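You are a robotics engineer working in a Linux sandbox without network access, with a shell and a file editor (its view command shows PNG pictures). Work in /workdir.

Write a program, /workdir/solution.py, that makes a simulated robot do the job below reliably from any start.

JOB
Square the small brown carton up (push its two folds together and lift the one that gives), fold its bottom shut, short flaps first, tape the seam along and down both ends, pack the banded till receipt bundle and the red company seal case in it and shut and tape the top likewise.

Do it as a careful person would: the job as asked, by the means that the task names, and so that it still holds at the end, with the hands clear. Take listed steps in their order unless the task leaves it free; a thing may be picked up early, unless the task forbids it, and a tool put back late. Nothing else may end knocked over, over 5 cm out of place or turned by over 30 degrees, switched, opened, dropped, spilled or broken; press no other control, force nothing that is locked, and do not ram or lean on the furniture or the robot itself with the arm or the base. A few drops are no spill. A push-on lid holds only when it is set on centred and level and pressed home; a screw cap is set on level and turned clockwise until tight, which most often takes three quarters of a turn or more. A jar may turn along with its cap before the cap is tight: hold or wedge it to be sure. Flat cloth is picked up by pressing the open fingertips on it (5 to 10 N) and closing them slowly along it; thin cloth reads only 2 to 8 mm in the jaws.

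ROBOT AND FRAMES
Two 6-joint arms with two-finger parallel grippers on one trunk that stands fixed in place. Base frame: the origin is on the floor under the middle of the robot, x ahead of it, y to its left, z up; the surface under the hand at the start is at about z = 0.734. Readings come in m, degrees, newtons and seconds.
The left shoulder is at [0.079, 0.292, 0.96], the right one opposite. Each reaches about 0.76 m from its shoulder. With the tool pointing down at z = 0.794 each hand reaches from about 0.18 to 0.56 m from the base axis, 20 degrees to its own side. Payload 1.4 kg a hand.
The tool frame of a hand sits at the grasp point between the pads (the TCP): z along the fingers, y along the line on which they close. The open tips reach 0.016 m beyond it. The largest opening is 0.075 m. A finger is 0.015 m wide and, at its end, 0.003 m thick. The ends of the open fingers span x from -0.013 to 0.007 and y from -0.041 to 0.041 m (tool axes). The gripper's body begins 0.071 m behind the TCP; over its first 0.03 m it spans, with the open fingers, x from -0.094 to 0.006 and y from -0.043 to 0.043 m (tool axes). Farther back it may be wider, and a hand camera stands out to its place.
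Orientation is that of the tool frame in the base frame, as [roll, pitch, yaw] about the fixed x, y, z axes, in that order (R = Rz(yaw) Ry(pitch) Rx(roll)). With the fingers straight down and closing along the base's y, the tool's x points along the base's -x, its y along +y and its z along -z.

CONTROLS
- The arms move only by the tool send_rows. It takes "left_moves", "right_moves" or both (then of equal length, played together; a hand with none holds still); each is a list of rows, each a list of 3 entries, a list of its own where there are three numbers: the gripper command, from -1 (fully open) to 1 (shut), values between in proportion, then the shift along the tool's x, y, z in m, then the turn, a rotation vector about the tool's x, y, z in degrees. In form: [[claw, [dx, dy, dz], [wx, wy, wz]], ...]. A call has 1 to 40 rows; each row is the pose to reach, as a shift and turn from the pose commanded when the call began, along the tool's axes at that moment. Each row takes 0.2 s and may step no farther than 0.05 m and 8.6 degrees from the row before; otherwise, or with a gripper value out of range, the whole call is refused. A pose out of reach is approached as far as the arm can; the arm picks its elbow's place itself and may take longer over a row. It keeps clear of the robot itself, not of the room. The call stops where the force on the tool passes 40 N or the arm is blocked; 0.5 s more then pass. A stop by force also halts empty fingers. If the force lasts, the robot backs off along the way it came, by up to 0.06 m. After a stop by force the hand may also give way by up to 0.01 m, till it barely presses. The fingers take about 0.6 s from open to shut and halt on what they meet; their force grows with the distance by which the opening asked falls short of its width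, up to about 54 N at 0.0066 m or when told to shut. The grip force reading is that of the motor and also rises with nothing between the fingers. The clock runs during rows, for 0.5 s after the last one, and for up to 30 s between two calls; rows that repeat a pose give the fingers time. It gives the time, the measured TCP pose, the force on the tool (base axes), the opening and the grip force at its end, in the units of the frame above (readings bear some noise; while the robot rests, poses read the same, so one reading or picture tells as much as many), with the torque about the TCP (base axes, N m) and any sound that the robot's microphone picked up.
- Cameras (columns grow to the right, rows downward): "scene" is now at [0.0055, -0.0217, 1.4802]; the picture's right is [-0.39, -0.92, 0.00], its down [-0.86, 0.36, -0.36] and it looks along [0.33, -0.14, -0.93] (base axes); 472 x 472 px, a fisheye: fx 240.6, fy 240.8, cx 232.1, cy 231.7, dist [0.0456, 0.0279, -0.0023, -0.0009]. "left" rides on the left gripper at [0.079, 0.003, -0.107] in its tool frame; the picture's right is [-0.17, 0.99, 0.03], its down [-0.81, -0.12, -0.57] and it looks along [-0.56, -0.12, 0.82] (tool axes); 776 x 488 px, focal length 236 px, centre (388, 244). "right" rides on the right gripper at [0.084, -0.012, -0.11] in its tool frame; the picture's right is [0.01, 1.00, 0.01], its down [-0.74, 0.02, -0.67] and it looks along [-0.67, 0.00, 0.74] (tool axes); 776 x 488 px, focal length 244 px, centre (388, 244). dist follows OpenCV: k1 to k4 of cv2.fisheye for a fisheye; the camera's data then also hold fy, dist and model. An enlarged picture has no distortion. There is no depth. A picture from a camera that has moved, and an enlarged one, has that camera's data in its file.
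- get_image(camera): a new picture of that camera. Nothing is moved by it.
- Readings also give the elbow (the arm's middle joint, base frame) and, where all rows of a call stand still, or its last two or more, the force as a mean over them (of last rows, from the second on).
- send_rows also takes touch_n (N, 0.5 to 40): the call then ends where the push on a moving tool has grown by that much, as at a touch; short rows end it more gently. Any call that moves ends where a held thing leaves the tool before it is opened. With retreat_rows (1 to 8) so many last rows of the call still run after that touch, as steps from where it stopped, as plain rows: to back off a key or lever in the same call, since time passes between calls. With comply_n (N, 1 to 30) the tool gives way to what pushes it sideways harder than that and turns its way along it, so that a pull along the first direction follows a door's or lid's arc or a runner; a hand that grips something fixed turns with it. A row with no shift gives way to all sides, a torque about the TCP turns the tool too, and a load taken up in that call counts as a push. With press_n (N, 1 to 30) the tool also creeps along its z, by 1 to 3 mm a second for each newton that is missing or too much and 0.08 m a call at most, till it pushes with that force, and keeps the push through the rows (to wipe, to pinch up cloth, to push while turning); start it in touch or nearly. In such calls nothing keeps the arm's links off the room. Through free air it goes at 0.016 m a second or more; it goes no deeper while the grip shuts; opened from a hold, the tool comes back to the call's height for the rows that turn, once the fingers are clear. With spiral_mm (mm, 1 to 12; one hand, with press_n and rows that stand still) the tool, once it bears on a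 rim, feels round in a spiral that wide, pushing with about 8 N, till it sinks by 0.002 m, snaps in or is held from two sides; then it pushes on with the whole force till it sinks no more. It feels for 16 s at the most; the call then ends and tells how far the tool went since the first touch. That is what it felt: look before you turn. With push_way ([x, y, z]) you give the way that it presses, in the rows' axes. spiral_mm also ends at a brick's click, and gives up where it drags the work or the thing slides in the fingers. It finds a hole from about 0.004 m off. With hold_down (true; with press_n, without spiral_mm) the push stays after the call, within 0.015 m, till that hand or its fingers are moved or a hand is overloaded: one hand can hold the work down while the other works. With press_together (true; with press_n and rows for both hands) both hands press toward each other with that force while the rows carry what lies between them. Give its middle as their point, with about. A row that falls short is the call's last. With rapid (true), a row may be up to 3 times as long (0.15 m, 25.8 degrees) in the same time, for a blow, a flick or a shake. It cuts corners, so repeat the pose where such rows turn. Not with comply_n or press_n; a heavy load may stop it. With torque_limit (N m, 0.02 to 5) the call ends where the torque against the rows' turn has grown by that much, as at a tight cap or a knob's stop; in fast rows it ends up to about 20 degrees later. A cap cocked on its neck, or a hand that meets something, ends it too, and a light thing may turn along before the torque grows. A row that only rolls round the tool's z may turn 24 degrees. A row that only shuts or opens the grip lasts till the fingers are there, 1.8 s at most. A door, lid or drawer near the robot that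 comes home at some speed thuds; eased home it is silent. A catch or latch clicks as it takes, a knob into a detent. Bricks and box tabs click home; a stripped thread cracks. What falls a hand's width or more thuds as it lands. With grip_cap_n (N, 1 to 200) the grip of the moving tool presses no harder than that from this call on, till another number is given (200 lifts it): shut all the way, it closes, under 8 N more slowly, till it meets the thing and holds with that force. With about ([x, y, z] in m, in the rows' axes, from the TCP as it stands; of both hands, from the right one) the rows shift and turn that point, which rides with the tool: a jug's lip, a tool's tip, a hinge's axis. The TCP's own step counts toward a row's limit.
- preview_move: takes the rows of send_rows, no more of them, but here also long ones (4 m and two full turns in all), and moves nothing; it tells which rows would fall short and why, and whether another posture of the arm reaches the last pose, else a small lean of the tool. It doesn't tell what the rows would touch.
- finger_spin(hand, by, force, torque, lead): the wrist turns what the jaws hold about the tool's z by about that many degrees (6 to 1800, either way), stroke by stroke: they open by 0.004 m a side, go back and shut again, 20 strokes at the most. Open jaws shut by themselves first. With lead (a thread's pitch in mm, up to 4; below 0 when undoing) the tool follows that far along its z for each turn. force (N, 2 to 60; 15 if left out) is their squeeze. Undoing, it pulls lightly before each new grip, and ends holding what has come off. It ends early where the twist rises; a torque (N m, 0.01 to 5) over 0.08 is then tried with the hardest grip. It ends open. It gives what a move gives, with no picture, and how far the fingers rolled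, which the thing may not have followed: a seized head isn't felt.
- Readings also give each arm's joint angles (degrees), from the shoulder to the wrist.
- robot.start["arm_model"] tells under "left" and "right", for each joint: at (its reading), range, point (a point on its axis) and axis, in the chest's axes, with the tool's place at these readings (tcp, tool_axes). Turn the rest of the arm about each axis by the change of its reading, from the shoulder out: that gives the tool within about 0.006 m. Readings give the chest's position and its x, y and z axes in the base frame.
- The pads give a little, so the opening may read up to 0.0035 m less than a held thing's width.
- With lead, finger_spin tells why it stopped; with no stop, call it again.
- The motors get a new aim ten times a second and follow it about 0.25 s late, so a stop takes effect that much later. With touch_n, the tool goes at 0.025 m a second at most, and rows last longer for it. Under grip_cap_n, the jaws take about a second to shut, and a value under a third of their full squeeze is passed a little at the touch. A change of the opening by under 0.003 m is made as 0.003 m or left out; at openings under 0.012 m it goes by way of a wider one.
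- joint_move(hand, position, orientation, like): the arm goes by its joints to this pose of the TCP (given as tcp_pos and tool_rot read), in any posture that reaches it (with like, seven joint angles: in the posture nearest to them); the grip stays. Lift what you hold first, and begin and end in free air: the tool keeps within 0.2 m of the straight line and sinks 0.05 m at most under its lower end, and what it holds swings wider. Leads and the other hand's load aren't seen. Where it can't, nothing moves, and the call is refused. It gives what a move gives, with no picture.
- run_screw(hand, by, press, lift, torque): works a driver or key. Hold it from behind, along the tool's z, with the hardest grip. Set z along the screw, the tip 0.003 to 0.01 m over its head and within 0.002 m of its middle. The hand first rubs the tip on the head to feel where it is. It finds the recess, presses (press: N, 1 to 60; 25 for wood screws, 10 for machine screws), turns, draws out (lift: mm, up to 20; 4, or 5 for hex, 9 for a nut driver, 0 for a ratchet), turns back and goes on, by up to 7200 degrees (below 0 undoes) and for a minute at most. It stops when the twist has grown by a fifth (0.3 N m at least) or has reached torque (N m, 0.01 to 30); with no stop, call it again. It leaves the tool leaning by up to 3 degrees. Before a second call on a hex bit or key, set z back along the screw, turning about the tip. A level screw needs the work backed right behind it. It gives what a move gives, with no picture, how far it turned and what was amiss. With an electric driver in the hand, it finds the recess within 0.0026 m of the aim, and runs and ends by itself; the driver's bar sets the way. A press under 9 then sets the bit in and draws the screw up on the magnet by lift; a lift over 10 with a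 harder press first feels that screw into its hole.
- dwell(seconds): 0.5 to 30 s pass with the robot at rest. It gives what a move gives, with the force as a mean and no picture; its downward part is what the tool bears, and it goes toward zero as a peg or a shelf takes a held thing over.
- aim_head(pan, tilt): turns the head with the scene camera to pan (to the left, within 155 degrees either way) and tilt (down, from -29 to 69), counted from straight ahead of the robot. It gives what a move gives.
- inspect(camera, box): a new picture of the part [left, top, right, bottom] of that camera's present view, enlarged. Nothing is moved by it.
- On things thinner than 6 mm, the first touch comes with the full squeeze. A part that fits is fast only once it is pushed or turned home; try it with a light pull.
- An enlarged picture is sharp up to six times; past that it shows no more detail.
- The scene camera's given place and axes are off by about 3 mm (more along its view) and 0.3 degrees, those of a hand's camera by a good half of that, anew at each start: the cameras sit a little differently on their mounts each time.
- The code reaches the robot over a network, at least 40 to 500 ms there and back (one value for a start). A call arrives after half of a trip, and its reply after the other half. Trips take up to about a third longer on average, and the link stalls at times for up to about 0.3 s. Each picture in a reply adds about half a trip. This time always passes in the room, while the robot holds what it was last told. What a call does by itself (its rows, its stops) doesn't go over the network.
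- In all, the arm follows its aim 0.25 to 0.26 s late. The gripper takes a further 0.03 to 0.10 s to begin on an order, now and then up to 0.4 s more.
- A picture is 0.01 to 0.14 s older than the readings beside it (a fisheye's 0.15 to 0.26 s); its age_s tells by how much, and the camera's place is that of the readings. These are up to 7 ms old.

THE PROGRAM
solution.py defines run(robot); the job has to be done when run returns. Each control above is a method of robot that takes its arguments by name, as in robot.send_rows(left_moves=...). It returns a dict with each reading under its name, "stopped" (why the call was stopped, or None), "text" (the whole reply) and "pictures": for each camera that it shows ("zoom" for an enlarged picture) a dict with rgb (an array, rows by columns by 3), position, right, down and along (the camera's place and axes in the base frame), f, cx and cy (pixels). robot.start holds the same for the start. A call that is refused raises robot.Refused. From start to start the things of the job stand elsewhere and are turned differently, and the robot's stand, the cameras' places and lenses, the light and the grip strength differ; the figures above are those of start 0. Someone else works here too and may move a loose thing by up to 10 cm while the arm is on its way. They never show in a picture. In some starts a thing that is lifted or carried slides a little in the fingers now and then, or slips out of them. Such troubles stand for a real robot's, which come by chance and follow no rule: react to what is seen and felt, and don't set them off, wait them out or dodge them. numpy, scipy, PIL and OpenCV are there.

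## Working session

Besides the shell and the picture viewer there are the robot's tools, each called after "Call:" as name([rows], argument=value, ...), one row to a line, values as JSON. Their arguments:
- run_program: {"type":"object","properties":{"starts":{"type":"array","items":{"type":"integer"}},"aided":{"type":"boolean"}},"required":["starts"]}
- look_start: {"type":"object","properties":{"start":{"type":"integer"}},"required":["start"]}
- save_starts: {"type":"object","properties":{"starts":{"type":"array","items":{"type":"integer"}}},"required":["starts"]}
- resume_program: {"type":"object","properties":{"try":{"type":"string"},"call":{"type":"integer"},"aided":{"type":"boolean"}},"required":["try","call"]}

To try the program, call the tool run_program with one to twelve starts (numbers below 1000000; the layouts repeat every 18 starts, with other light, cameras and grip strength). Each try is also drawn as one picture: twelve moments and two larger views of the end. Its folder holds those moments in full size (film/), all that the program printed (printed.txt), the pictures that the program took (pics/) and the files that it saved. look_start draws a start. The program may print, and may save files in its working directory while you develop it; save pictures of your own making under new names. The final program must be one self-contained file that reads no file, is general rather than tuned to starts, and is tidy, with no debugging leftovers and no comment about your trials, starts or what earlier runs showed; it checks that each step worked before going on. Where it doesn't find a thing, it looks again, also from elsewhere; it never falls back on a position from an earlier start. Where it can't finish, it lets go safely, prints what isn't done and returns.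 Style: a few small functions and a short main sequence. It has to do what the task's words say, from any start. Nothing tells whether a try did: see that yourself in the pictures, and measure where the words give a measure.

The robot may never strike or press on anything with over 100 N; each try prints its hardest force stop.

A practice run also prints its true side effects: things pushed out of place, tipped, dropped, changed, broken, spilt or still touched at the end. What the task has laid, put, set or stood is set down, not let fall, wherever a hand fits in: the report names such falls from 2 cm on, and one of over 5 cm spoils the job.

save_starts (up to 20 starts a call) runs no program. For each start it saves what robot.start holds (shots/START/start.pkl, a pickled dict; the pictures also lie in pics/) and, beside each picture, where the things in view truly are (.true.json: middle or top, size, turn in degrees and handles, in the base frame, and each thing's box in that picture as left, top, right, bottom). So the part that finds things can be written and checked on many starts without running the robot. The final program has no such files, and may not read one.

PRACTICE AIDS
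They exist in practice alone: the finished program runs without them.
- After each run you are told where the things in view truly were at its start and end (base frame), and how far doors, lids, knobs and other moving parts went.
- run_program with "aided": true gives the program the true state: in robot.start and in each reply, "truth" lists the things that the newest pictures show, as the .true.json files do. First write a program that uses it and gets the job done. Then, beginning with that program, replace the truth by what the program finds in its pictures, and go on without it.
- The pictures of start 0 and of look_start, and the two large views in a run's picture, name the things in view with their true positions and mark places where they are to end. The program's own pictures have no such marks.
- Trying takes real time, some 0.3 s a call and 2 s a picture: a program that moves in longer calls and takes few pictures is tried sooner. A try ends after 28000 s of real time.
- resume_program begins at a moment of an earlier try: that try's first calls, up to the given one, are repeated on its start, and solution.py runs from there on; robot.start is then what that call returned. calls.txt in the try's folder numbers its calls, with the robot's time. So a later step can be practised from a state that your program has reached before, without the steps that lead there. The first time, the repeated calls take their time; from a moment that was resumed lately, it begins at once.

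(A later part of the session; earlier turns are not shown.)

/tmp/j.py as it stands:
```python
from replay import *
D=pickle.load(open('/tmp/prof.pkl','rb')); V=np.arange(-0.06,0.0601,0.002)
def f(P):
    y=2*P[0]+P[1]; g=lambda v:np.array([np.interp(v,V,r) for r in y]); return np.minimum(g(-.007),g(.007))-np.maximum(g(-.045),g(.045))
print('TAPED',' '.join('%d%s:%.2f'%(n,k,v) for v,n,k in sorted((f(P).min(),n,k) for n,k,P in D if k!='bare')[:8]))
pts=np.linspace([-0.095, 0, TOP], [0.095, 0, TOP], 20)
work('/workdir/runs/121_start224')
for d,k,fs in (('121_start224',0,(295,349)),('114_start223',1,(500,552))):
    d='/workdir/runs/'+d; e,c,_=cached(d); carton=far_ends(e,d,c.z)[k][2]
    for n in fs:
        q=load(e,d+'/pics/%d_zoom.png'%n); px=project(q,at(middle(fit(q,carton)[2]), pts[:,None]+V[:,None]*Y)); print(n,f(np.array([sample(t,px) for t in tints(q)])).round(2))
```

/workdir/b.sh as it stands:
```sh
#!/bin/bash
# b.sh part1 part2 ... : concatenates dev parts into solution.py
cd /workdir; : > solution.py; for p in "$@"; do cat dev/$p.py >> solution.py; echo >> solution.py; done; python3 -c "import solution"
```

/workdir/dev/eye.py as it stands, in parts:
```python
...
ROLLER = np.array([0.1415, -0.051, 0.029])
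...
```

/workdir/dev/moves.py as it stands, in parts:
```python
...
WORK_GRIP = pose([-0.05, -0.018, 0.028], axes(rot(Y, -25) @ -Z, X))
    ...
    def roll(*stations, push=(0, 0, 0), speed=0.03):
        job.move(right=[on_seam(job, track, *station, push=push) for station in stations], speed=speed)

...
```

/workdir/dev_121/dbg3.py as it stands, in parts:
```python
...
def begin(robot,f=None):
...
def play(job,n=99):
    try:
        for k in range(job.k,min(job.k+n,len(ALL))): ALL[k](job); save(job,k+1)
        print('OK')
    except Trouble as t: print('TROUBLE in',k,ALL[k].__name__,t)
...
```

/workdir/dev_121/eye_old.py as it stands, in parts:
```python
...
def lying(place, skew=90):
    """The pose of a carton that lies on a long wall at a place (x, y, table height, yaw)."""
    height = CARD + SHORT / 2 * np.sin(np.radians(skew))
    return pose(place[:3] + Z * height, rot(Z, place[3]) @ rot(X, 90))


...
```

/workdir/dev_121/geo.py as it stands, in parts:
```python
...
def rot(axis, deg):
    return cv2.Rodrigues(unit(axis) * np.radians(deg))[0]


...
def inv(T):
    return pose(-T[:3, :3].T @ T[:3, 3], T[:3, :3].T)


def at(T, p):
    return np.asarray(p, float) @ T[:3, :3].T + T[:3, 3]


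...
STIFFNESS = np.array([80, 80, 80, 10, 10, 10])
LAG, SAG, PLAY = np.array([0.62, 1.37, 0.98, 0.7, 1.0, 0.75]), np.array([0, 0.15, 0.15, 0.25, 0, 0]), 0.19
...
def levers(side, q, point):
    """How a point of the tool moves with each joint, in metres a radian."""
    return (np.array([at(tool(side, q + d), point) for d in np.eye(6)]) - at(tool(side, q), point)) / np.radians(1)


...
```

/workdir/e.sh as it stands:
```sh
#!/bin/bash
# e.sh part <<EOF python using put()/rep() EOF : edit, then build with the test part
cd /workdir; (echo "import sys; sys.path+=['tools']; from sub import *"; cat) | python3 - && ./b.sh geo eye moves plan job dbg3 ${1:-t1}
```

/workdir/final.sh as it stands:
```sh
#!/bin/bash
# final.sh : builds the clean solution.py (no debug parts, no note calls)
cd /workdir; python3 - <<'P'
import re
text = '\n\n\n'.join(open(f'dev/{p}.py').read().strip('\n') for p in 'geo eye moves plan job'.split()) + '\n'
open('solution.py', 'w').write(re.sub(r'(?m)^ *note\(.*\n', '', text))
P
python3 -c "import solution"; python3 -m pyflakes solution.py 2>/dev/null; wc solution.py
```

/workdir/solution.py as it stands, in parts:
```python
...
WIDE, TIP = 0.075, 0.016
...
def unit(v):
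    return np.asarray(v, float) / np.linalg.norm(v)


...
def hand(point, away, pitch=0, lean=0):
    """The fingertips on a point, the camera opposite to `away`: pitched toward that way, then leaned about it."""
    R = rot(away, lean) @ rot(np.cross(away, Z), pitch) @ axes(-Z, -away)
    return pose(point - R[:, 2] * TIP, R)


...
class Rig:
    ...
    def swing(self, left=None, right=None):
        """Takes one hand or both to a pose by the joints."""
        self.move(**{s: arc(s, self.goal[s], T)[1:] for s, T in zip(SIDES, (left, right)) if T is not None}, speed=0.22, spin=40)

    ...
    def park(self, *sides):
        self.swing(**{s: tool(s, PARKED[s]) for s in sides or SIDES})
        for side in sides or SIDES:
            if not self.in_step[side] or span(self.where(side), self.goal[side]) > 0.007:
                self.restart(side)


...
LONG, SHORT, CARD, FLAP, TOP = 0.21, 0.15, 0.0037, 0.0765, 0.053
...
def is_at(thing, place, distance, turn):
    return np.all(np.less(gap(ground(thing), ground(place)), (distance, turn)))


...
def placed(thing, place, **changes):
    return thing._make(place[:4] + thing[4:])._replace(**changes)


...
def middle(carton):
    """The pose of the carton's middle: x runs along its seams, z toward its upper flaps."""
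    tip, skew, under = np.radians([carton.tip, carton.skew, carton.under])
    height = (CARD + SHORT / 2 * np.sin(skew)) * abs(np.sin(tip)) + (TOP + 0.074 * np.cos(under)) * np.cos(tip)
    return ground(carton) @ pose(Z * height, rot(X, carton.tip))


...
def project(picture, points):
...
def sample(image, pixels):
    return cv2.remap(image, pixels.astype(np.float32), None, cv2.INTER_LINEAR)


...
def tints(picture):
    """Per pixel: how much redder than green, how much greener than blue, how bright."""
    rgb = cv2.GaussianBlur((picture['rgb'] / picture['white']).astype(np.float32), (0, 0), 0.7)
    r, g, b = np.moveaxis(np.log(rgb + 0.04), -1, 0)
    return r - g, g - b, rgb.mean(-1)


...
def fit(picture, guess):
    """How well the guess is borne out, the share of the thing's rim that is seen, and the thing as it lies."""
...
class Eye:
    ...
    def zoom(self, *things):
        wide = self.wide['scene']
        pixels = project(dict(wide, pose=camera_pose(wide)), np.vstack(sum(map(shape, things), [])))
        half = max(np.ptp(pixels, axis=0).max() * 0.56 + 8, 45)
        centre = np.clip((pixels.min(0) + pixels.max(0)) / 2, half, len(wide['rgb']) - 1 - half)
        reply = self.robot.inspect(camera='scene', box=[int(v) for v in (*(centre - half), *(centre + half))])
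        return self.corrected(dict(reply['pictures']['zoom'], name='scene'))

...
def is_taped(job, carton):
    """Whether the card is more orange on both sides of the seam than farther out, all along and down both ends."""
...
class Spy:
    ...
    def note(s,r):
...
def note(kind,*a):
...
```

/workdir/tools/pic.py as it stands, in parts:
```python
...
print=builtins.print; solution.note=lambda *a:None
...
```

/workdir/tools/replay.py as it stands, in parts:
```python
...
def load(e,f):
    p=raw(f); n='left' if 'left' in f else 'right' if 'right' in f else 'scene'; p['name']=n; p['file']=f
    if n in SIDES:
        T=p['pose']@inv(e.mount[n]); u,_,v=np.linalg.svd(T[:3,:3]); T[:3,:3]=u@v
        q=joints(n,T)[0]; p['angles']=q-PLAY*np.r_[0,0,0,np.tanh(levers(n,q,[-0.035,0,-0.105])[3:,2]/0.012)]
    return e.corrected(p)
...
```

Call:
resume_program(try="123_start224", call=194, aided=true)

```text
start 224: the program ran to its end; ended at 586 s after 78 calls; force stops 0; side effects: none; picture: runs/125_start224/film.png
truly, at the start (base frame, m): small brown carton middle [0.522, -0.103, 0.735], turned -100.0 degrees; banded till receipt bundle middle [0.523, 0.275, 0.758], turned 1.0 degrees; small brown carton inside top [0.478, -0.095, 0.811], turned -100.0 degrees; red company seal case middle [0.507, 0.179, 0.751], turned -95.0 degrees; small brown carton back bottom flap middle [0.407, -0.234, 0.744], turned to 0.0 degrees (shut 90.0, open 0.0); small brown carton right bottom flap middle [0.406, -0.265, 0.737], turned to -0.0 degrees (shut 90.0, open 0.0); small brown carton front bottom flap middle [0.434, -0.087, 0.735], turned to 0.0 degrees (shut 90.0, open 0.0); small brown carton left bottom flap middle [0.444, -0.058, 0.741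], turned to 0.0 degrees (shut 90.0, open 0.0); small brown carton back wall middle [0.495, -0.25, 0.744], turned to 178.0 degrees (shut 90.0, open 0.0); small brown carton left wall middle [0.527, -0.073, 0.741], turned to 2.0 degrees (shut 90.0, open 0.0); small brown carton back top flap middle [0.582, -0.266, 0.744], turned to 0.0 degrees (shut 90.0, open 0.0); small brown carton front top flap middle [0.609, -0.119, 0.735], turned to 0.0 degrees (shut 90.0, open 0.0); small brown carton left top flap middle [0.611, -0.088, 0.741], turned to 0.0 degrees (shut 90.0, open 0.0)
truly, at the end (base frame, m): small brown carton middle [0.389, -0.208, 0.859], turned -38.0 degrees; banded till receipt bundle middle [0.523, 0.275, 0.758], turned 1.0 degrees; small brown carton inside top [0.436, -0.147, 0.904], turned -38.0 degrees; red company seal case middle [0.507, 0.179, 0.751], turned -95.0 degrees; red tape gun middle [0.449, -0.601, 0.762], turned 40.0 degrees; small brown carton front bottom flap middle [0.413, -0.178, 0.91], turned to 90.3 degrees (shut 90.0, open 0.0)
truly, parts that move: small brown carton back bottom flap turns from 90 (shut) to 0 (open) degrees: 0 at the start, -12.5 to 90.4 on the way, 90.4 at the end; small brown carton right bottom flap turns from 90 (shut) to 0 (open) degrees: -0 at the start, -0 to 164.3 on the way, 93.8 at the end; small brown carton front bottom flap turns from 90 (shut) to 0 (open) degrees: 0 at the start, -5.7 to 90.4 on the way, 90.3 at the end; small brown carton left bottom flap turns from 90 (shut) to 0 (open) degrees: 0 at the start, 0 to 162.9 on the way, 93.1 at the end; small brown carton back wall turns from 90 (shut) to 0 (open) degrees: 178 at the start, 45 to 178 on the way, 92.6 at the end; small brown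 carton left wall turns from 90 (shut) to 0 (open) degrees: 2 at the start, 2 to 135 on the way, 87.4 at the end; small brown carton back top flap turns from 90 (shut) to 0 (open) degrees: 0 at the start, -0.2 to 2 on the way, 0.6 at the end; small brown carton front top flap turns from 90 (shut) to 0 (open) degrees: 0 at the start, -0.3 to 3.4 on the way, -0.2 at the end
#272 OK
```

```bash
cd /workdir && grep "steer\|true\|lane\|weight\|heard" $(ls -d runs/*_start224 | tail -1)/log.txt | cut -c1-170
```

```text
   grip -4.0 6.8 -17.2 0.36 true [ 4. -5. 30.] droop -0.3
   weight 5.4 r e[-10  -3 -29] F[ 0  1 -8]
   weight 5.7 r e[-10  -3 -30] F[-1  2 -8]
   grip -0.5 -3.1 -0.2 1.00 true [-1.  0. 28.] droop 0.7
   heard  rip, rip
   heard  rip
   steer 7 [97. -1.  6.]
       true [94.  0. 12.] axis [-0.5  0.6] believed axis [-0.6  1.4] F [1.5, -2.0, 5.2] BBF=90 FBF=90 
   heard  rip
   steer 11 [57.  6.  7.]
       true [53.  7. 11.] axis [-0.2 -0.1] believed axis [-0.4  1. ] F [8.5, -2.2, 4.5] BBF=90 FBF=90 
   steer 9 [23.  3.  7.]
       true [19.  5. 12.] axis [ 0.1 -0.4] believed axis [-0.4  0.9] F [7.3, -2.0, 5.6] BBF=90 FBF=90 
   heard  rip
   steer 11 [-7.  3.  8.]
       true [-10.   3.  11.] axis [-0.1  0.1] believed axis [-0.4  0.8] F [6.0, 1.3, 4.7] BBF=90 FBF=90 
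   heard  rip, rip
   steer 11 [-51.   3.   8.]
       true [-55.   4.  10.] axis [ 0.9 -0.1] believed axis [-0.   0.8] F [3.7, 2.5, 2.9] BBF=90 FBF=90 
   heard  rip, rip
   steer 9 [-97.   6.   8.]
       true [-100.    6.    9.] axis [0.6 0.2] believed axis [-0.3  0.7] F [0.7, -1.3, 3.5] BBF=90 FBF=90 
   heard  rip
   heard  rip, snap
  lane [0.7  0.63 0.64 0.55 0.66 0.7  0.73 0.77 0.8  0.79 0.82 0.83 0.88 0.9  0.93 0.89 1.   1.01 0.98 1.02 1.04 1.03 1.03]
  lane [0.84 0.88 0.88]
```

```bash
cd /workdir && sed -n '/^# -* *moves with\|^GUN_WEIGHT\|^WORK_GRIP\|^CARRY_GRIP/p' dev/moves.py; awk '/^def with_gun/,/^def on_seam/' dev/moves.py; export PYTHONPATH=$PYTHONPATH:/workdir/tools; cat > tools/press.py <<'E'
"""normal force of the roller along the top, from joint deflections"""
from pic import *
import pickle
np.set_printoptions(precision=1)
for r in sys.argv[1:]:
  for d in sorted(glob.glob('/workdir/runs/%s*'%r)):
    J=[j for j in pickle.load(open(d+'/J.pkl','rb')) if j[1]=='right']; rows=[]; W=[]
    for n,_,q0,qs,qr,lead,st,F,op,goal,wh in J:
        tau=np.radians(qs-qr-lead+SAG)*STIFFNESS; w=1/(np.radians(LAG)*STIFFNESS); g=levers('right',qr,at(inv(WORK_GRIP),[0.02,0,0.025]))[:,2]; A=levers('right',qr,at(inv(WORK_GRIP),ROLLER))
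        if 'swing' in st and 'tape' in st: W.append((g*w)@(tau*w)/((g*w)@(g*w)))
        if 'steer' in st: rows.append((n,tau,w,g,A))
    print(d[14:],'weight',np.array(W))
    for k in range(0,len(rows),6):
        f=np.array([np.linalg.lstsq(A*w[:,None],(tau-g*np.mean(W))*w,rcond=None)[0] for n,tau,w,g,A in rows[k:k+6]])@rot(Z,-43)
        print('  #%d'%rows[k][0],'down',-f[:,2],'v',f[:,1])
E
python3 tools/press.py 123_start224 125 110
```

```text
# ---------------------------------------------------------------- moves with the gun and the goods
WORK_GRIP = pose([-0.05, -0.018, 0.028], axes(rot(Y, -25) @ -Z, X))
CARRY_GRIP = WORK_GRIP @ pose(R=rot(Z, 180))
def with_gun(job, G, grip, push=(0, 0, 0)):
    """The pose to ask for, so that the gun hangs at G and its roller pushes with that force."""
    T = loaded('right', G @ grip, Z * job.gun_weight, at(inv(grip), GUN_MIDDLE))
    return loaded('right', T, push, at(inv(grip), ROLLER))


def lift_gun(job, gun, grip):
    """Picks the gun up and weighs it."""
    job.jaws['right'] = 0.06
    job.approach(gun, right=above(ground(gun) @ grip, 0.08))
    job.move(right=ground(gun) @ grip, speed=0.08)
    job.take(right=HANDLE)
    if grip is WORK_GRIP:
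        job.learn_grip()
    job.move(right=with_gun(job, ground(gun), grip), speed=0.06)
    for G in (above(ground(gun), height) for height in (0.03, 0.045)):
        job.move(right=with_gun(job, G, grip), speed=0.06)
        job.weigh_gun(G @ grip, at(inv(grip), GUN_MIDDLE))


def set_gun(job, gun, grip):
    job.check_hold(right=HANDLE)
    job.swing(right=with_gun(job, above(ground(gun), 0.04), grip))
    job.move(right=[with_gun(job, ground(gun), grip), ground(gun) @ grip], speed=0.05)
    job.grip(right=0.06)
    job.move(right=above(ground(gun) @ grip, 0.08))


def on_seam(job, carton, along, up, slope, across=-0.001, push=(0, 0, 0)):
123_start224 weight [4.3 3.7 4.2 4.1 3.5 3.9 4.4 3.9 4.1 4.6 3.9 4. ]
  #229 down [3.  2.9 4.4 5.9 5.  4. ] v [ 0.4 -0.6  0.6  1.5  1.5  0.2]
  #279 down [2.8 3.1 3.5 5.5 5.5 4. ] v [ 0.1  0.1 -0.2  1.2  1.7  1. ]
  #475 down [3.2 3.1 3.7 5.3 4.3 4.1] v [ 0.2 -0.3 -0.1  0.8  0.4  0.3]
  #525 down [3.4 3.5 4.3 5.6 4.7 4.1] v [ 0.4 -0.2  0.2  0.9  0.6  0.6]
125_start224 weight [4.2 3.7 4.3]
  #232 down [3.1 2.8 4.4 6.  5.5 3.5] v [ 0.7 -0.3  0.5  1.5  1.6  0.1]
110_start202 weight [4.2 4.  4.  4.4 3.9 3.9]
  #234 down [2.6 3.1 4.5 5.3 4.1 4.3] v [0.1 0.  0.5 0.7 0.2 0.8]
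  #288 down [3.3 3.8 5.1 6.1 4.7 4.5] v [-0.3  0.4  0.7  1.3  0.4  0.6]
```

```bash
cd /workdir; cat > dev/t1.py <<'E'
def run(robot):
    job=begin(robot,'123_start218/S82.pkl'); job.carton=job.lying._replace(skew=6); play(job,3)
E
./e.sh t1 <<'E'
rep('moves','''roll((along, 0.01, slope, across), push=-5 * Z)''','''roll((along, 0.01, slope, across), push=-(4 + slope / 32) * Z)''')
E
tail -1 runs/124_start218/calls.txt
```

```text
339 707.8 s send_rows
```

Call:
resume_program(try="124_start218", call=339, aided=true)

```text
start 218: the program ran to its end; ended at 810 s after 39 calls; force stops 1, the hardest at 40 N; side effects: none; picture: runs/126_start218/film.png
truly, at the start (base frame, m): small brown carton middle [0.314, -0.157, 0.734], turned -108.0 degrees; banded till receipt bundle middle [0.46, 0.186, 0.756], turned -115.0 degrees; small brown carton inside top [0.271, -0.144, 0.81], turned -108.0 degrees; red company seal case middle [0.357, 0.219, 0.75], turned 125.0 degrees; small brown carton back wall middle [0.269, -0.3, 0.743], turned to 178.0 degrees (shut 90.0, open 0.0); small brown carton left wall middle [0.323, -0.129, 0.74], turned to 2.0 degrees (shut 90.0, open 0.0); small brown carton front top flap middle [0.399, -0.184, 0.734], turned to 0.0 degrees (shut 90.0, open 0.0); small brown carton left top flap middle [0.404, -0.154, 0.74], turned to 0.0 degrees (shut 90.0, open 0.0); small brown carton back top flap middle [0.353, -0.327, 0.743], turned to 0.0 degrees (shut 90.0, open 0.0); small brown carton front bottom flap middle [0.229, -0.131, 0.734], turned to 0.0 degrees (shut 90.0, open 0.0); small brown carton left bottom flap middle [0.242, -0.103, 0.74], turned to 0.0 degrees (shut 90.0, open 0.0); small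 brown carton back bottom flap middle [0.184, -0.274, 0.743], turned to 0.0 degrees (shut 90.0, open 0.0); carton leaflet middle [0.661, -0.278, 0.865], turned -82.0 degrees; outgoing goods tray middle [0.411, 0.165, 0.738], turned 88.0 degrees; red tape gun middle [0.331, -0.609, 0.761], turned 12.0 degrees
truly, at the end (base frame, m): small brown carton middle [0.365, -0.208, 0.858], turned -46.0 degrees; banded till receipt bundle middle [0.46, 0.186, 0.756], turned -115.0 degrees; small brown carton inside top [0.42, -0.155, 0.903], turned -46.0 degrees; red company seal case middle [0.357, 0.219, 0.75], turned 125.0 degrees; small brown carton front bottom flap middle [0.365, -0.208, 0.947], turned to 0.5 degrees (shut 90.0, open 0.0); red tape gun middle [0.464, -0.609, 0.761], turned 30.0 degrees
truly, parts that move: small brown carton back wall turns from 90 (shut) to 0 (open) degrees: 178 at the start, 51.5 to 178 on the way, 92.7 at the end; small brown carton left wall turns from 90 (shut) to 0 (open) degrees: 2 at the start, 2 to 128.5 on the way, 87.3 at the end; small brown carton front top flap turns from 90 (shut) to 0 (open) degrees: 0 at the start, 0 to 3.5 on the way, 0.9 at the end; small brown carton left top flap turns from 90 (shut) to 0 (open) degrees: 0 at the start, -1.4 to 2.1 on the way, -1.4 at the end; small brown carton back top flap turns from 90 (shut) to 0 (open) degrees: 0 at the start, 0 to 1.5 on the way, 1.4 at the end; small brown carton front bottom flap turns from 90 (shut) to 0 (open) degrees: 0 at the start, 0 to 0.7 on the way, 0.5 at the end; small brown carton left bottom flap turns from 90 (shut) to 0 (open) degrees: 0 at the start, -0.3 to 0 on the way, -0.3 at the end; small brown carton back bottom flap turns from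 90 (shut) to 0 (open) degrees: 0 at the start, -15.2 to 0 on the way, -7 at the end
#96 PUSHED leaflet [ 3. -1.  0.] -1.0 since 95
#121 OK
```

```bash
cd /workdir && cut -c1-150 $(ls -d runs/*_start218 | tail -1)/log.txt
```

```text
 #86 see 0.90 (0.397 -0.220 0.731 -100 90 9 0 0 0 0 0) | BW=171 [ 0.401 -0.218  0.748] y-100.0 t0
 #88 still 0.89 0 mm 0
   square 13 [-195.   -4.   -1.] [166. -11.  53.] span 365 lag 26
   square 15 [-194.   -5.   -1.] [165. -11.  54.] span 364 lag 32
   square 17 [-194.   -5.   -1.] [163. -11.  57.] span 361 lag 37
   square 19 [-193.   -5.   -0.] [160. -12.  62.] span 358 lag 39
#96 PUSHED leaflet [ 3. -1.  0.] -1.0 since 95
 #99 see 0.80 (0.390 -0.232 0.731 -101 90 55 0 0 0 0 0) | BW=126 [ 0.395 -0.232  0.796] y-101.0 t0
=== #99 t=746 2 stand
 #100 see 0.86 (0.390 -0.232 0.731 -101 90 54 0 0 0 0 0) | BW=126 [ 0.395 -0.232  0.796] y-101.0 t0
 #102 still 0.62 3 mm 0
 #110 see 0.81 (0.416 -0.191 0.731 -45 0 54 1 0 -8 0 0) | 
=== #110 t=776 3 make_true
 #111 see 0.83 (0.416 -0.191 0.731 -45 0 54 2 0 -8 1 0) | 
 #113 still 0.72 0 mm 0
 #121 see 0.84 (0.415 -0.158 0.731 -46 0 86 2 0 -6 1 0) | 
=== #121 t=809 4 fold_shut
#121 OK
```

```bash
cd /workdir; ./e.sh all </dev/null
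```

```text
(no output)
```

Call:
run_program(starts=[224,218,223,227], aided=true)

```text
start 224: the program ran to its end; ended at 1062 s after 473 calls; force stops 0; side effects: none; picture: runs/127_start224/film.png
truly, at the start (base frame, m): small brown carton middle [0.522, -0.103, 0.735], turned -100.0 degrees; banded till receipt bundle middle [0.523, 0.275, 0.758], turned 1.0 degrees; small brown carton inside top [0.478, -0.095, 0.811], turned -100.0 degrees; red company seal case middle [0.507, 0.179, 0.751], turned -95.0 degrees; small brown carton back bottom flap middle [0.407, -0.234, 0.744], turned to 0.0 degrees (shut 90.0, open 0.0); small brown carton right bottom flap middle [0.406, -0.265, 0.737], turned to -0.0 degrees (shut 90.0, open 0.0); small brown carton front bottom flap middle [0.434, -0.087, 0.735], turned to 0.0 degrees (shut 90.0, open 0.0); small brown carton left bottom flap middle [0.444, -0.058, 0.741], turned to 0.0 degrees (shut 90.0, open 0.0); small brown carton back wall middle [0.495, -0.25, 0.744], turned to 178.0 degrees (shut 90.0, open 0.0); small brown carton left wall middle [0.527, -0.073, 0.741], turned to 2.0 degrees (shut 90.0, open 0.0); small brown carton back top flap middle [0.582, -0.266, 0.744], turned to 0.0 degrees (shut 90.0, open 0.0); small brown carton front top flap middle [0.609, -0.119, 0.735], turned to 0.0 degrees (shut 90.0, open 0.0); small brown carton left top flap middle [0.611, -0.088, 0.741], turned to 0.0 degrees (shut 90.0, open 0.0)
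truly, at the end (base frame, m): small brown carton middle [0.492, -0.091, 0.785], turned -45.0 degrees; red company seal case middle [0.437, -0.148, 0.796], turned -135.0 degrees
truly, parts that move: small brown carton back bottom flap turns from 90 (shut) to 0 (open) degrees: 0 at the start, -13.4 to 90.4 on the way, 90.1 at the end; small brown carton right bottom flap turns from 90 (shut) to 0 (open) degrees: -0 at the start, -0 to 163.6 on the way, 89.7 at the end; small brown carton front bottom flap turns from 90 (shut) to 0 (open) degrees: 0 at the start, -6.2 to 90.4 on the way, 90 at the end; small brown carton left bottom flap turns from 90 (shut) to 0 (open) degrees: 0 at the start, 0 to 162.7 on the way, 89.7 at the end; small brown carton back wall turns from 90 (shut) to 0 (open) degrees: 178 at the start, 45 to 178 on the way, 92.6 at the end; small brown carton left wall turns from 90 (shut) to 0 (open) degrees: 2 at the start, 2 to 135 on the way, 87.4 at the end; small brown carton back top flap turns from 90 (shut) to 0 (open) degrees: 0 at the start, -0.5 to 90.4 on the way, 90.3 at the end; small brown carton front top flap turns from 90 (shut) to 0 (open) degrees: 0 at the start, -13.4 to 90.4 on the way, 90.4 at the end
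#473 OK

start 218: the program ran to its end; ended at 1232 s after 507 calls; force stops 0; side effects: none; picture: runs/127_start218/film.png
truly, at the start (base frame, m): small brown carton middle [0.314, -0.157, 0.734], turned -108.0 degrees; banded till receipt bundle middle [0.46, 0.186, 0.756], turned -115.0 degrees; small brown carton inside top [0.271, -0.144, 0.81], turned -108.0 degrees; red company seal case middle [0.357, 0.219, 0.75], turned 125.0 degrees; small brown carton back wall middle [0.269, -0.3, 0.743], turned to 178.0 degrees (shut 90.0, open 0.0); small brown carton left wall middle [0.323, -0.129, 0.74], turned to 2.0 degrees (shut 90.0, open 0.0); small brown carton front top flap middle [0.399, -0.184, 0.734], turned to 0.0 degrees (shut 90.0, open 0.0); small brown carton left top flap middle [0.404, -0.154, 0.74], turned to 0.0 degrees (shut 90.0, open 0.0); small brown carton back top flap middle [0.353, -0.327, 0.743], turned to 0.0 degrees (shut 90.0, open 0.0); small brown carton front bottom flap middle [0.229, -0.131, 0.734], turned to 0.0 degrees (shut 90.0, open 0.0); small brown carton left bottom flap middle [0.242, -0.103, 0.74], turned to 0.0 degrees (shut 90.0, open 0.0); small brown carton back bottom flap middle [0.184, -0.274, 0.743], turned to 0.0 degrees (shut 90.0, open 0.0); carton leaflet middle [0.661, -0.278, 0.865], turned -82.0 degrees; outgoing goods tray middle [0.411, 0.165, 0.738], turned 88.0 degrees; red tape gun middle [0.331, -0.609, 0.761], turned 12.0 degrees
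truly, at the end (base frame, m): small brown carton middle [0.462, -0.078, 0.784], turned -44.0 degrees; red company seal case middle [0.4, -0.138, 0.79], turned -132.0 degrees; red tape gun middle [0.329, -0.604, 0.761], turned 12.0 degrees
truly, parts that move: small brown carton back wall turns from 90 (shut) to 0 (open) degrees: 178 at the start, 52.5 to 178 on the way, 92.6 at the end; small brown carton left wall turns from 90 (shut) to 0 (open) degrees: 2 at the start, 2 to 127.5 on the way, 87.4 at the end; small brown carton front top flap turns from 90 (shut) to 0 (open) degrees: 0 at the start, -11.7 to 90.4 on the way, 90.4 at the end; small brown carton left top flap turns from 90 (shut) to 0 (open) degrees: 0 at the start, -1.4 to 163.9 on the way, 95.5 at the end; small brown carton back top flap turns from 90 (shut) to 0 (open) degrees: 0 at the start, -0.4 to 90.4 on the way, 90.3 at the end; small brown carton front bottom flap turns from 90 (shut) to 0 (open) degrees: 0 at the start, -7.6 to 90.4 on the way, 90.1 at the end; small brown carton left bottom flap turns from 90 (shut) to 0 (open) degrees: 0 at the start, 0 to 163.3 on the way, 90.3 at the end; small brown carton back bottom flap turns from 90 (shut) to 0 (open) degrees: 0 at the start, -13.4 to 90.5 on the way, 90.1 at the end
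#91 PUSHED leaflet [ 7. -1.  0.] -2.0 since 90
#210 draw: the left hand does not hold what it should
#507 OK

start 223: the program ran to its end; ended at 1255 s after 479 calls; force stops 0; side effects: none; picture: runs/127_start223/film.png
truly, at the start (base frame, m): small brown carton middle [0.475, -0.127, 0.725], turned -95.0 degrees; banded till receipt bundle middle [0.497, 0.194, 0.749], turned 0.0 degrees; small brown carton inside top [0.431, -0.123, 0.802], turned -95.0 degrees; red company seal case middle [0.465, 0.065, 0.741], turned 178.0 degrees; small brown carton back bottom flap middle [0.374, -0.269, 0.734], turned to 0.0 degrees (shut 90.0, open 0.0); small brown carton front bottom flap middle [0.386, -0.119, 0.725], turned to 0.0 degrees (shut 90.0, open 0.0); small brown carton left bottom flap middle [0.393, -0.09, 0.732], turned to 0.0 degrees (shut 90.0, open 0.0); small brown carton back wall middle [0.462, -0.276, 0.734], turned to 178.0 degrees (shut 90.0, open 0.0); small brown carton left wall middle [0.478, -0.097, 0.732], turned to 2.0 degrees (shut 90.0, open 0.0); small brown carton back top flap middle [0.551, -0.284, 0.734], turned to 0.0 degrees (shut 90.0, open 0.0); small brown carton front top flap middle [0.564, -0.134, 0.725], turned to 0.0 degrees (shut 90.0, open 0.0); small brown carton left top flap middle [0.562, -0.104, 0.732], turned to 0.0 degrees (shut 90.0, open 0.0); outgoing goods tray middle [0.517, 0.128, 0.729], turned 170.0 degrees; red tape gun middle [0.444, -0.584, 0.752], turned -33.0 degrees; carton leaflet middle [0.767, -0.259, 0.856], turned -95.0 degrees
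truly, at the end (base frame, m): small brown carton middle [0.496, -0.086, 0.776], turned -44.0 degrees; red company seal case middle [0.437, -0.148, 0.785], turned -133.0 degrees; red tape gun middle [0.443, -0.583, 0.752], turned -33.0 degrees
truly, parts that move: small brown carton back bottom flap turns from 90 (shut) to 0 (open) degrees: 0 at the start, -14.2 to 90.5 on the way, 90.1 at the end; small brown carton front bottom flap turns from 90 (shut) to 0 (open) degrees: 0 at the start, -5.9 to 90.3 on the way, 90 at the end; small brown carton left bottom flap turns from 90 (shut) to 0 (open) degrees: 0 at the start, 0 to 163.3 on the way, 90.5 at the end; small brown carton back wall turns from 90 (shut) to 0 (open) degrees: 178 at the start, 45 to 178 on the way, 92.6 at the end; small brown carton left wall turns from 90 (shut) to 0 (open) degrees: 2 at the start, 2 to 135 on the way, 87.4 at the end; small brown carton back top flap turns from 90 (shut) to 0 (open) degrees: 0 at the start, -1.8 to 90.4 on the way, 90.3 at the end; small brown carton front top flap turns from 90 (shut) to 0 (open) degrees: 0 at the start, -13.7 to 90.5 on the way, 90.5 at the end; small brown carton left top flap turns from 90 (shut) to 0 (open) degrees: 0 at the start, -1.4 to 163 on the way, 96.2 at the end
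#479 OK

start 227: the program ran to its end; ended at 1096 s after 486 calls; force stops 0; side effects: none; picture: runs/127_start227/film.png
truly, at the start (base frame, m): small brown carton middle [0.516, -0.062, 0.739], turned -95.0 degrees; banded till receipt bundle middle [0.648, 0.311, 0.762], turned 46.0 degrees; small brown carton inside top [0.471, -0.058, 0.815], turned -95.0 degrees; red company seal case middle [0.524, 0.325, 0.755], turned -95.0 degrees; small brown carton back bottom flap middle [0.415, -0.204, 0.748], turned to 0.0 degrees (shut 90.0, open 0.0); small brown carton front bottom flap middle [0.427, -0.055, 0.739], turned to 0.0 degrees (shut 90.0, open 0.0); small brown carton left bottom flap middle [0.433, -0.025, 0.745], turned to 0.0 degrees (shut 90.0, open 0.0); small brown carton right bottom flap middle [0.417, -0.235, 0.741], turned to -0.0 degrees (shut 90.0, open 0.0); small brown carton back wall middle [0.504, -0.211, 0.748], turned to 178.0 degrees (shut 90.0, open 0.0); small brown carton left wall middle [0.518, -0.032, 0.745], turned to 2.0 degrees (shut 90.0, open 0.0); small brown carton back top flap middle [0.592, -0.218, 0.748], turned to 0.0 degrees (shut 90.0, open 0.0); small brown carton front top flap middle [0.604, -0.069, 0.739], turned to 0.0 degrees (shut 90.0, open 0.0); small brown carton left top flap middle [0.603, -0.039, 0.745], turned to 0.0 degrees (shut 90.0, open 0.0)
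truly, at the end (base frame, m): small brown carton middle [0.486, -0.09, 0.789], turned -46.0 degrees; red company seal case middle [0.425, -0.15, 0.797], turned -134.0 degrees
truly, parts that move: small brown carton back bottom flap turns from 90 (shut) to 0 (open) degrees: 0 at the start, -13.5 to 90.5 on the way, 90.1 at the end; small brown carton front bottom flap turns from 90 (shut) to 0 (open) degrees: 0 at the start, -4.2 to 90.4 on the way, 90.1 at the end; small brown carton left bottom flap turns from 90 (shut) to 0 (open) degrees: 0 at the start, 0 to 162.6 on the way, 90.3 at the end; small brown carton right bottom flap turns from 90 (shut) to 0 (open) degrees: -0 at the start, -0 to 163.2 on the way, 90.3 at the end; small brown carton back wall turns from 90 (shut) to 0 (open) degrees: 178 at the start, 50.8 to 178 on the way, 92.6 at the end; small brown carton left wall turns from 90 (shut) to 0 (open) degrees: 2 at the start, 2 to 129.2 on the way, 87.4 at the end; small brown carton back top flap turns from 90 (shut) to 0 (open) degrees: 0 at the start, -0.6 to 90.4 on the way, 90.3 at the end; small brown carton front top flap turns from 90 (shut) to 0 (open) degrees: 0 at the start, -11.9 to 90.4 on the way, 90.4 at the end
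#486 OK
```

```bash
cd /workdir && export PYTHONPATH=$PYTHONPATH:/workdir/tools; r=$(ls -d runs/*_start227 | tail -1 | cut -c6-8); python3 tools/press.py $r; for f in runs/${r}_*/log.txt; do echo $f; grep "square [0-9]" $f | sed 's/\[.*\]//' | tr -d '\n'; echo; grep steer $f | sed 's/ *steer//; s/\.//g; s/  */ /g' | paste -d' ' - - - - - -; grep "lane \[" $f | python3 -c "
import sys
print('lane min',[min(map(float,l.split('[')[1].strip(']\n').split())) for l in sys.stdin])"; done
```

```text
127_start218 weight [4.3 3.8 4.1 4.2 3.6 3.9]
  #255 down [6.2 5.7 6.3 7.1 4.8 3.5] v [ 0.4  0.4  0.6  1.2  0.  -0.7]
  #463 down [5.6 5.5 6.8 6.8 2.8 3.9] v [ 0.6  0.2  0.9  0.9 -1.8 -0.7]
127_start223 weight [4.3 4.1 4.  4.2 3.9 4.1]
  #229 down [8.2 7.  7.1 7.7 6.6 5.8] v [0.6 0.1 0.1 0.5 0.7 0.7]
  #437 down [7.3 6.6 7.2 7.3 7.7 5.5] v [ 1.  -0.   0.2  0.5  1.4  0.6]
127_start224 weight [4.6 3.8 4.3 4.4 3.9 4.1]
  #235 down [5.3 5.1 5.5 6.7 6.4 3.8] v [-0.   0.2  0.1  0.9  1.5  0.4]
  #431 down [5.9 5.3 6.9 6.8 6.6 4.1] v [0.9 0.2 1.1 1.1 1.4 0.5]
127_start227 weight [4.2 3.7 3.8 4.2 3.5 4. ]
  #232 down [6.1 5.7 6.6 7.4 5.1 4.1] v [1.  0.5 0.8 1.5 0.2 0. ]
  #444 down [5.9 6.3 7.1 7.7 5.7 4.2] v [0.9 0.8 1.  1.4 0.6 0.5]
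runs/127_start218/log.txt
   square 13  span 364 lag 36   square 15  span 362 lag 41   square 17  span 358 lag 44
 7 [95 -2 3]  12 [55 2 5]  13 [25 1 5]  15 [-2 4 6]  15 [-41 7 7]  9 [-93 5 9]
 7 [96 -4 4]  13 [57 3 5]  14 [27 4 6]  14 [-2 4 7]  14 [-39 6 8]  9 [-91 3 10]
lane min [0.81, 0.98, 0.75, 0.4]
runs/127_start223/log.txt
   square 13  span 359 lag 34   square 15  span 357 lag 40   square 17  span 351 lag 40
 7 [96 -0 7]  11 [64 4 9]  11 [31 3 9]  11 [-0 3 9]  12 [-45 1 10]  9 [-91 1 10]
 7 [99 -4 7]  13 [62 7 8]  11 [27 4 8]  11 [2 2 9]  12 [-41 1 9]  9 [-92 1 9]
lane min [0.79, 0.75, 0.8, 0.92]
runs/127_start224/log.txt
   square 13  span 358 lag 24   square 15  span 357 lag 30   square 17  span 355 lag 35
 7 [97 1 6]  9 [58 3 7]  10 [27 3 8]  11 [-2 2 8]  13 [-49 4 9]  9 [-99 7 8]
 7 [97 -2 6]  12 [59 5 7]  11 [23 3 7]  12 [0 3 8]  12 [-43 4 7]  9 [-94 3 8]
lane min [0.68, 0.82, 0.63, 0.81]
runs/127_start227/log.txt
   square 13  span 359 lag 29   square 15  span 357 lag 34   square 17  span 356 lag 40   square 19  span 349 lag 38
 7 [98 -3 6]  13 [61 5 7]  12 [27 3 8]  13 [-0 4 9]  13 [-41 6 8]  9 [-92 4 10]
 7 [99 -2 7]  12 [61 6 8]  11 [28 4 8]  10 [-2 4 10]  11 [-40 4 10]  9 [-91 2 11]
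lane min [0.6, 0.69, 0.53, 0.74]
```

```bash
cd /workdir; export PYTHONPATH=$PYTHONPATH:/workdir/tools; ./e.sh all <<'E'
put('job','''def is_taped(job, carton):
    """Whether most of the tape's width is more orange than the card beside it, all along the seam and down both ends."""
    def covered(picture, points):
        seen = placed(carton, fit(picture, carton)[2])
        frame = middle(seen if is_at(seen, carton, 0.015, 4) else carton)
        lanes = at(frame, [np.add(points, Y * across) for across in (-0.045, 0.045, *np.linspace(-0.014, 0.014, 5))])
        red, yellow, _ = tints(picture)
        orange = sample(2 * red + yellow, project(picture, lanes))
        note('lane', picture, np.median(orange[2:], 0) - orange[:2].max(0))
        return (np.median(orange[2:], 0) - orange[:2].max(0) > 0.14).all()

    end = np.array([[0.107, 0, TOP - down] for down in (0.019, 0.036, 0.054)])
    if not covered(job.eye.zoom(carton), [*end * [-1, 1, 1], *np.linspace([-0.095, 0, TOP], [0.095, 0, TOP], 20)]):
        return False
    job.jaws['right'] = WIDE
    job.swing(right=middle(carton) @ hand([0.18, -0.07, 0.09], unit(Y - X), 20, -15))
    picture = job.eye.picture('right')
    job.park()
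    return covered(picture, end)
''')
E
./final.sh; sed -i 's/return np.minimum(g(-.007),g(.007))-/return np.median([g(v) for v in np.linspace(-.014,.014,5)],0)-/; /^work(/d' /tmp/j.py; cat >> /tmp/j.py <<'E'
first={}
for n,k,P in D:
    if k=='bare': first.setdefault(n,P)
print('BARE',max(f(P).max() for P in first.values()))
E
python3 /tmp/j.py; awk 'length>130' solution.py; grep -c note solution.py
```

```text
 1514  8132 66785 solution.py
TAPED 1far:-0.03 215near:0.29 202near:0.33 200far:0.33 128far:0.36 214far:0.45 2far:0.49 215near:0.49
295 [ 0.66  0.73  0.78  0.82  0.86  0.88  0.93  0.95  0.4  -0.    0.02  0.01 -0.01 -0.    0.02  0.72  1.14  1.15  1.14  1.15]
349 [ 0.67  0.73  0.8   0.82  0.86  0.89  0.92  0.96  0.37  0.    0.02 -0.01 -0.01  0.02  0.03  0.67  1.13  1.16  1.13  1.17]
500 [ 0.8   0.78  0.83  0.9   0.92  0.95  0.54 -0.07 -0.06 -0.06  0.99  1.12  1.17  1.17  1.19  1.22  1.22  1.22  1.25  1.25]
552 [0.79 0.78 0.83 0.89 0.92 0.94 1.   1.02 1.05 1.09 1.1  1.12 1.17 1.18 1.18 1.23 1.21 1.22 1.24 1.26]
BARE 0.03626298904418834
        return spread + [0, 15 * (thing.skew > FLAT and not thing.under)] + ([0] * 5 if thing.tip else [8, 1, 8 * (thing.back < 30), 1, 0])
        job.move(left=[job.where('left'), backed(job.where('left'), 0.02), bent('left', beside, [0, -10, 0, 0, 0, 0])], speed=0.08)
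1
```

```bash
cd /workdir && grep -n note solution.py; awk 'length>130{print FILENAME": "FNR": "length}' solution.py; wc -l solution.py; ls; ls -d runs/* | tail -3
```

```text
1097:    """Stands in for the robot and notes how near their limits the moves would take the arms."""
solution.py: 566: 139
solution.py: 995: 131
1514 solution.py
b.sh
dev
dev_084
dev_093
dev_099
dev_103
dev_111
dev_121
e.sh
final.sh
l.sh
log.txt
p.sh
pics
runs
shots
solution.py
start0
tools
z.sh
runs/127_start223
runs/127_start224
runs/127_start227
```

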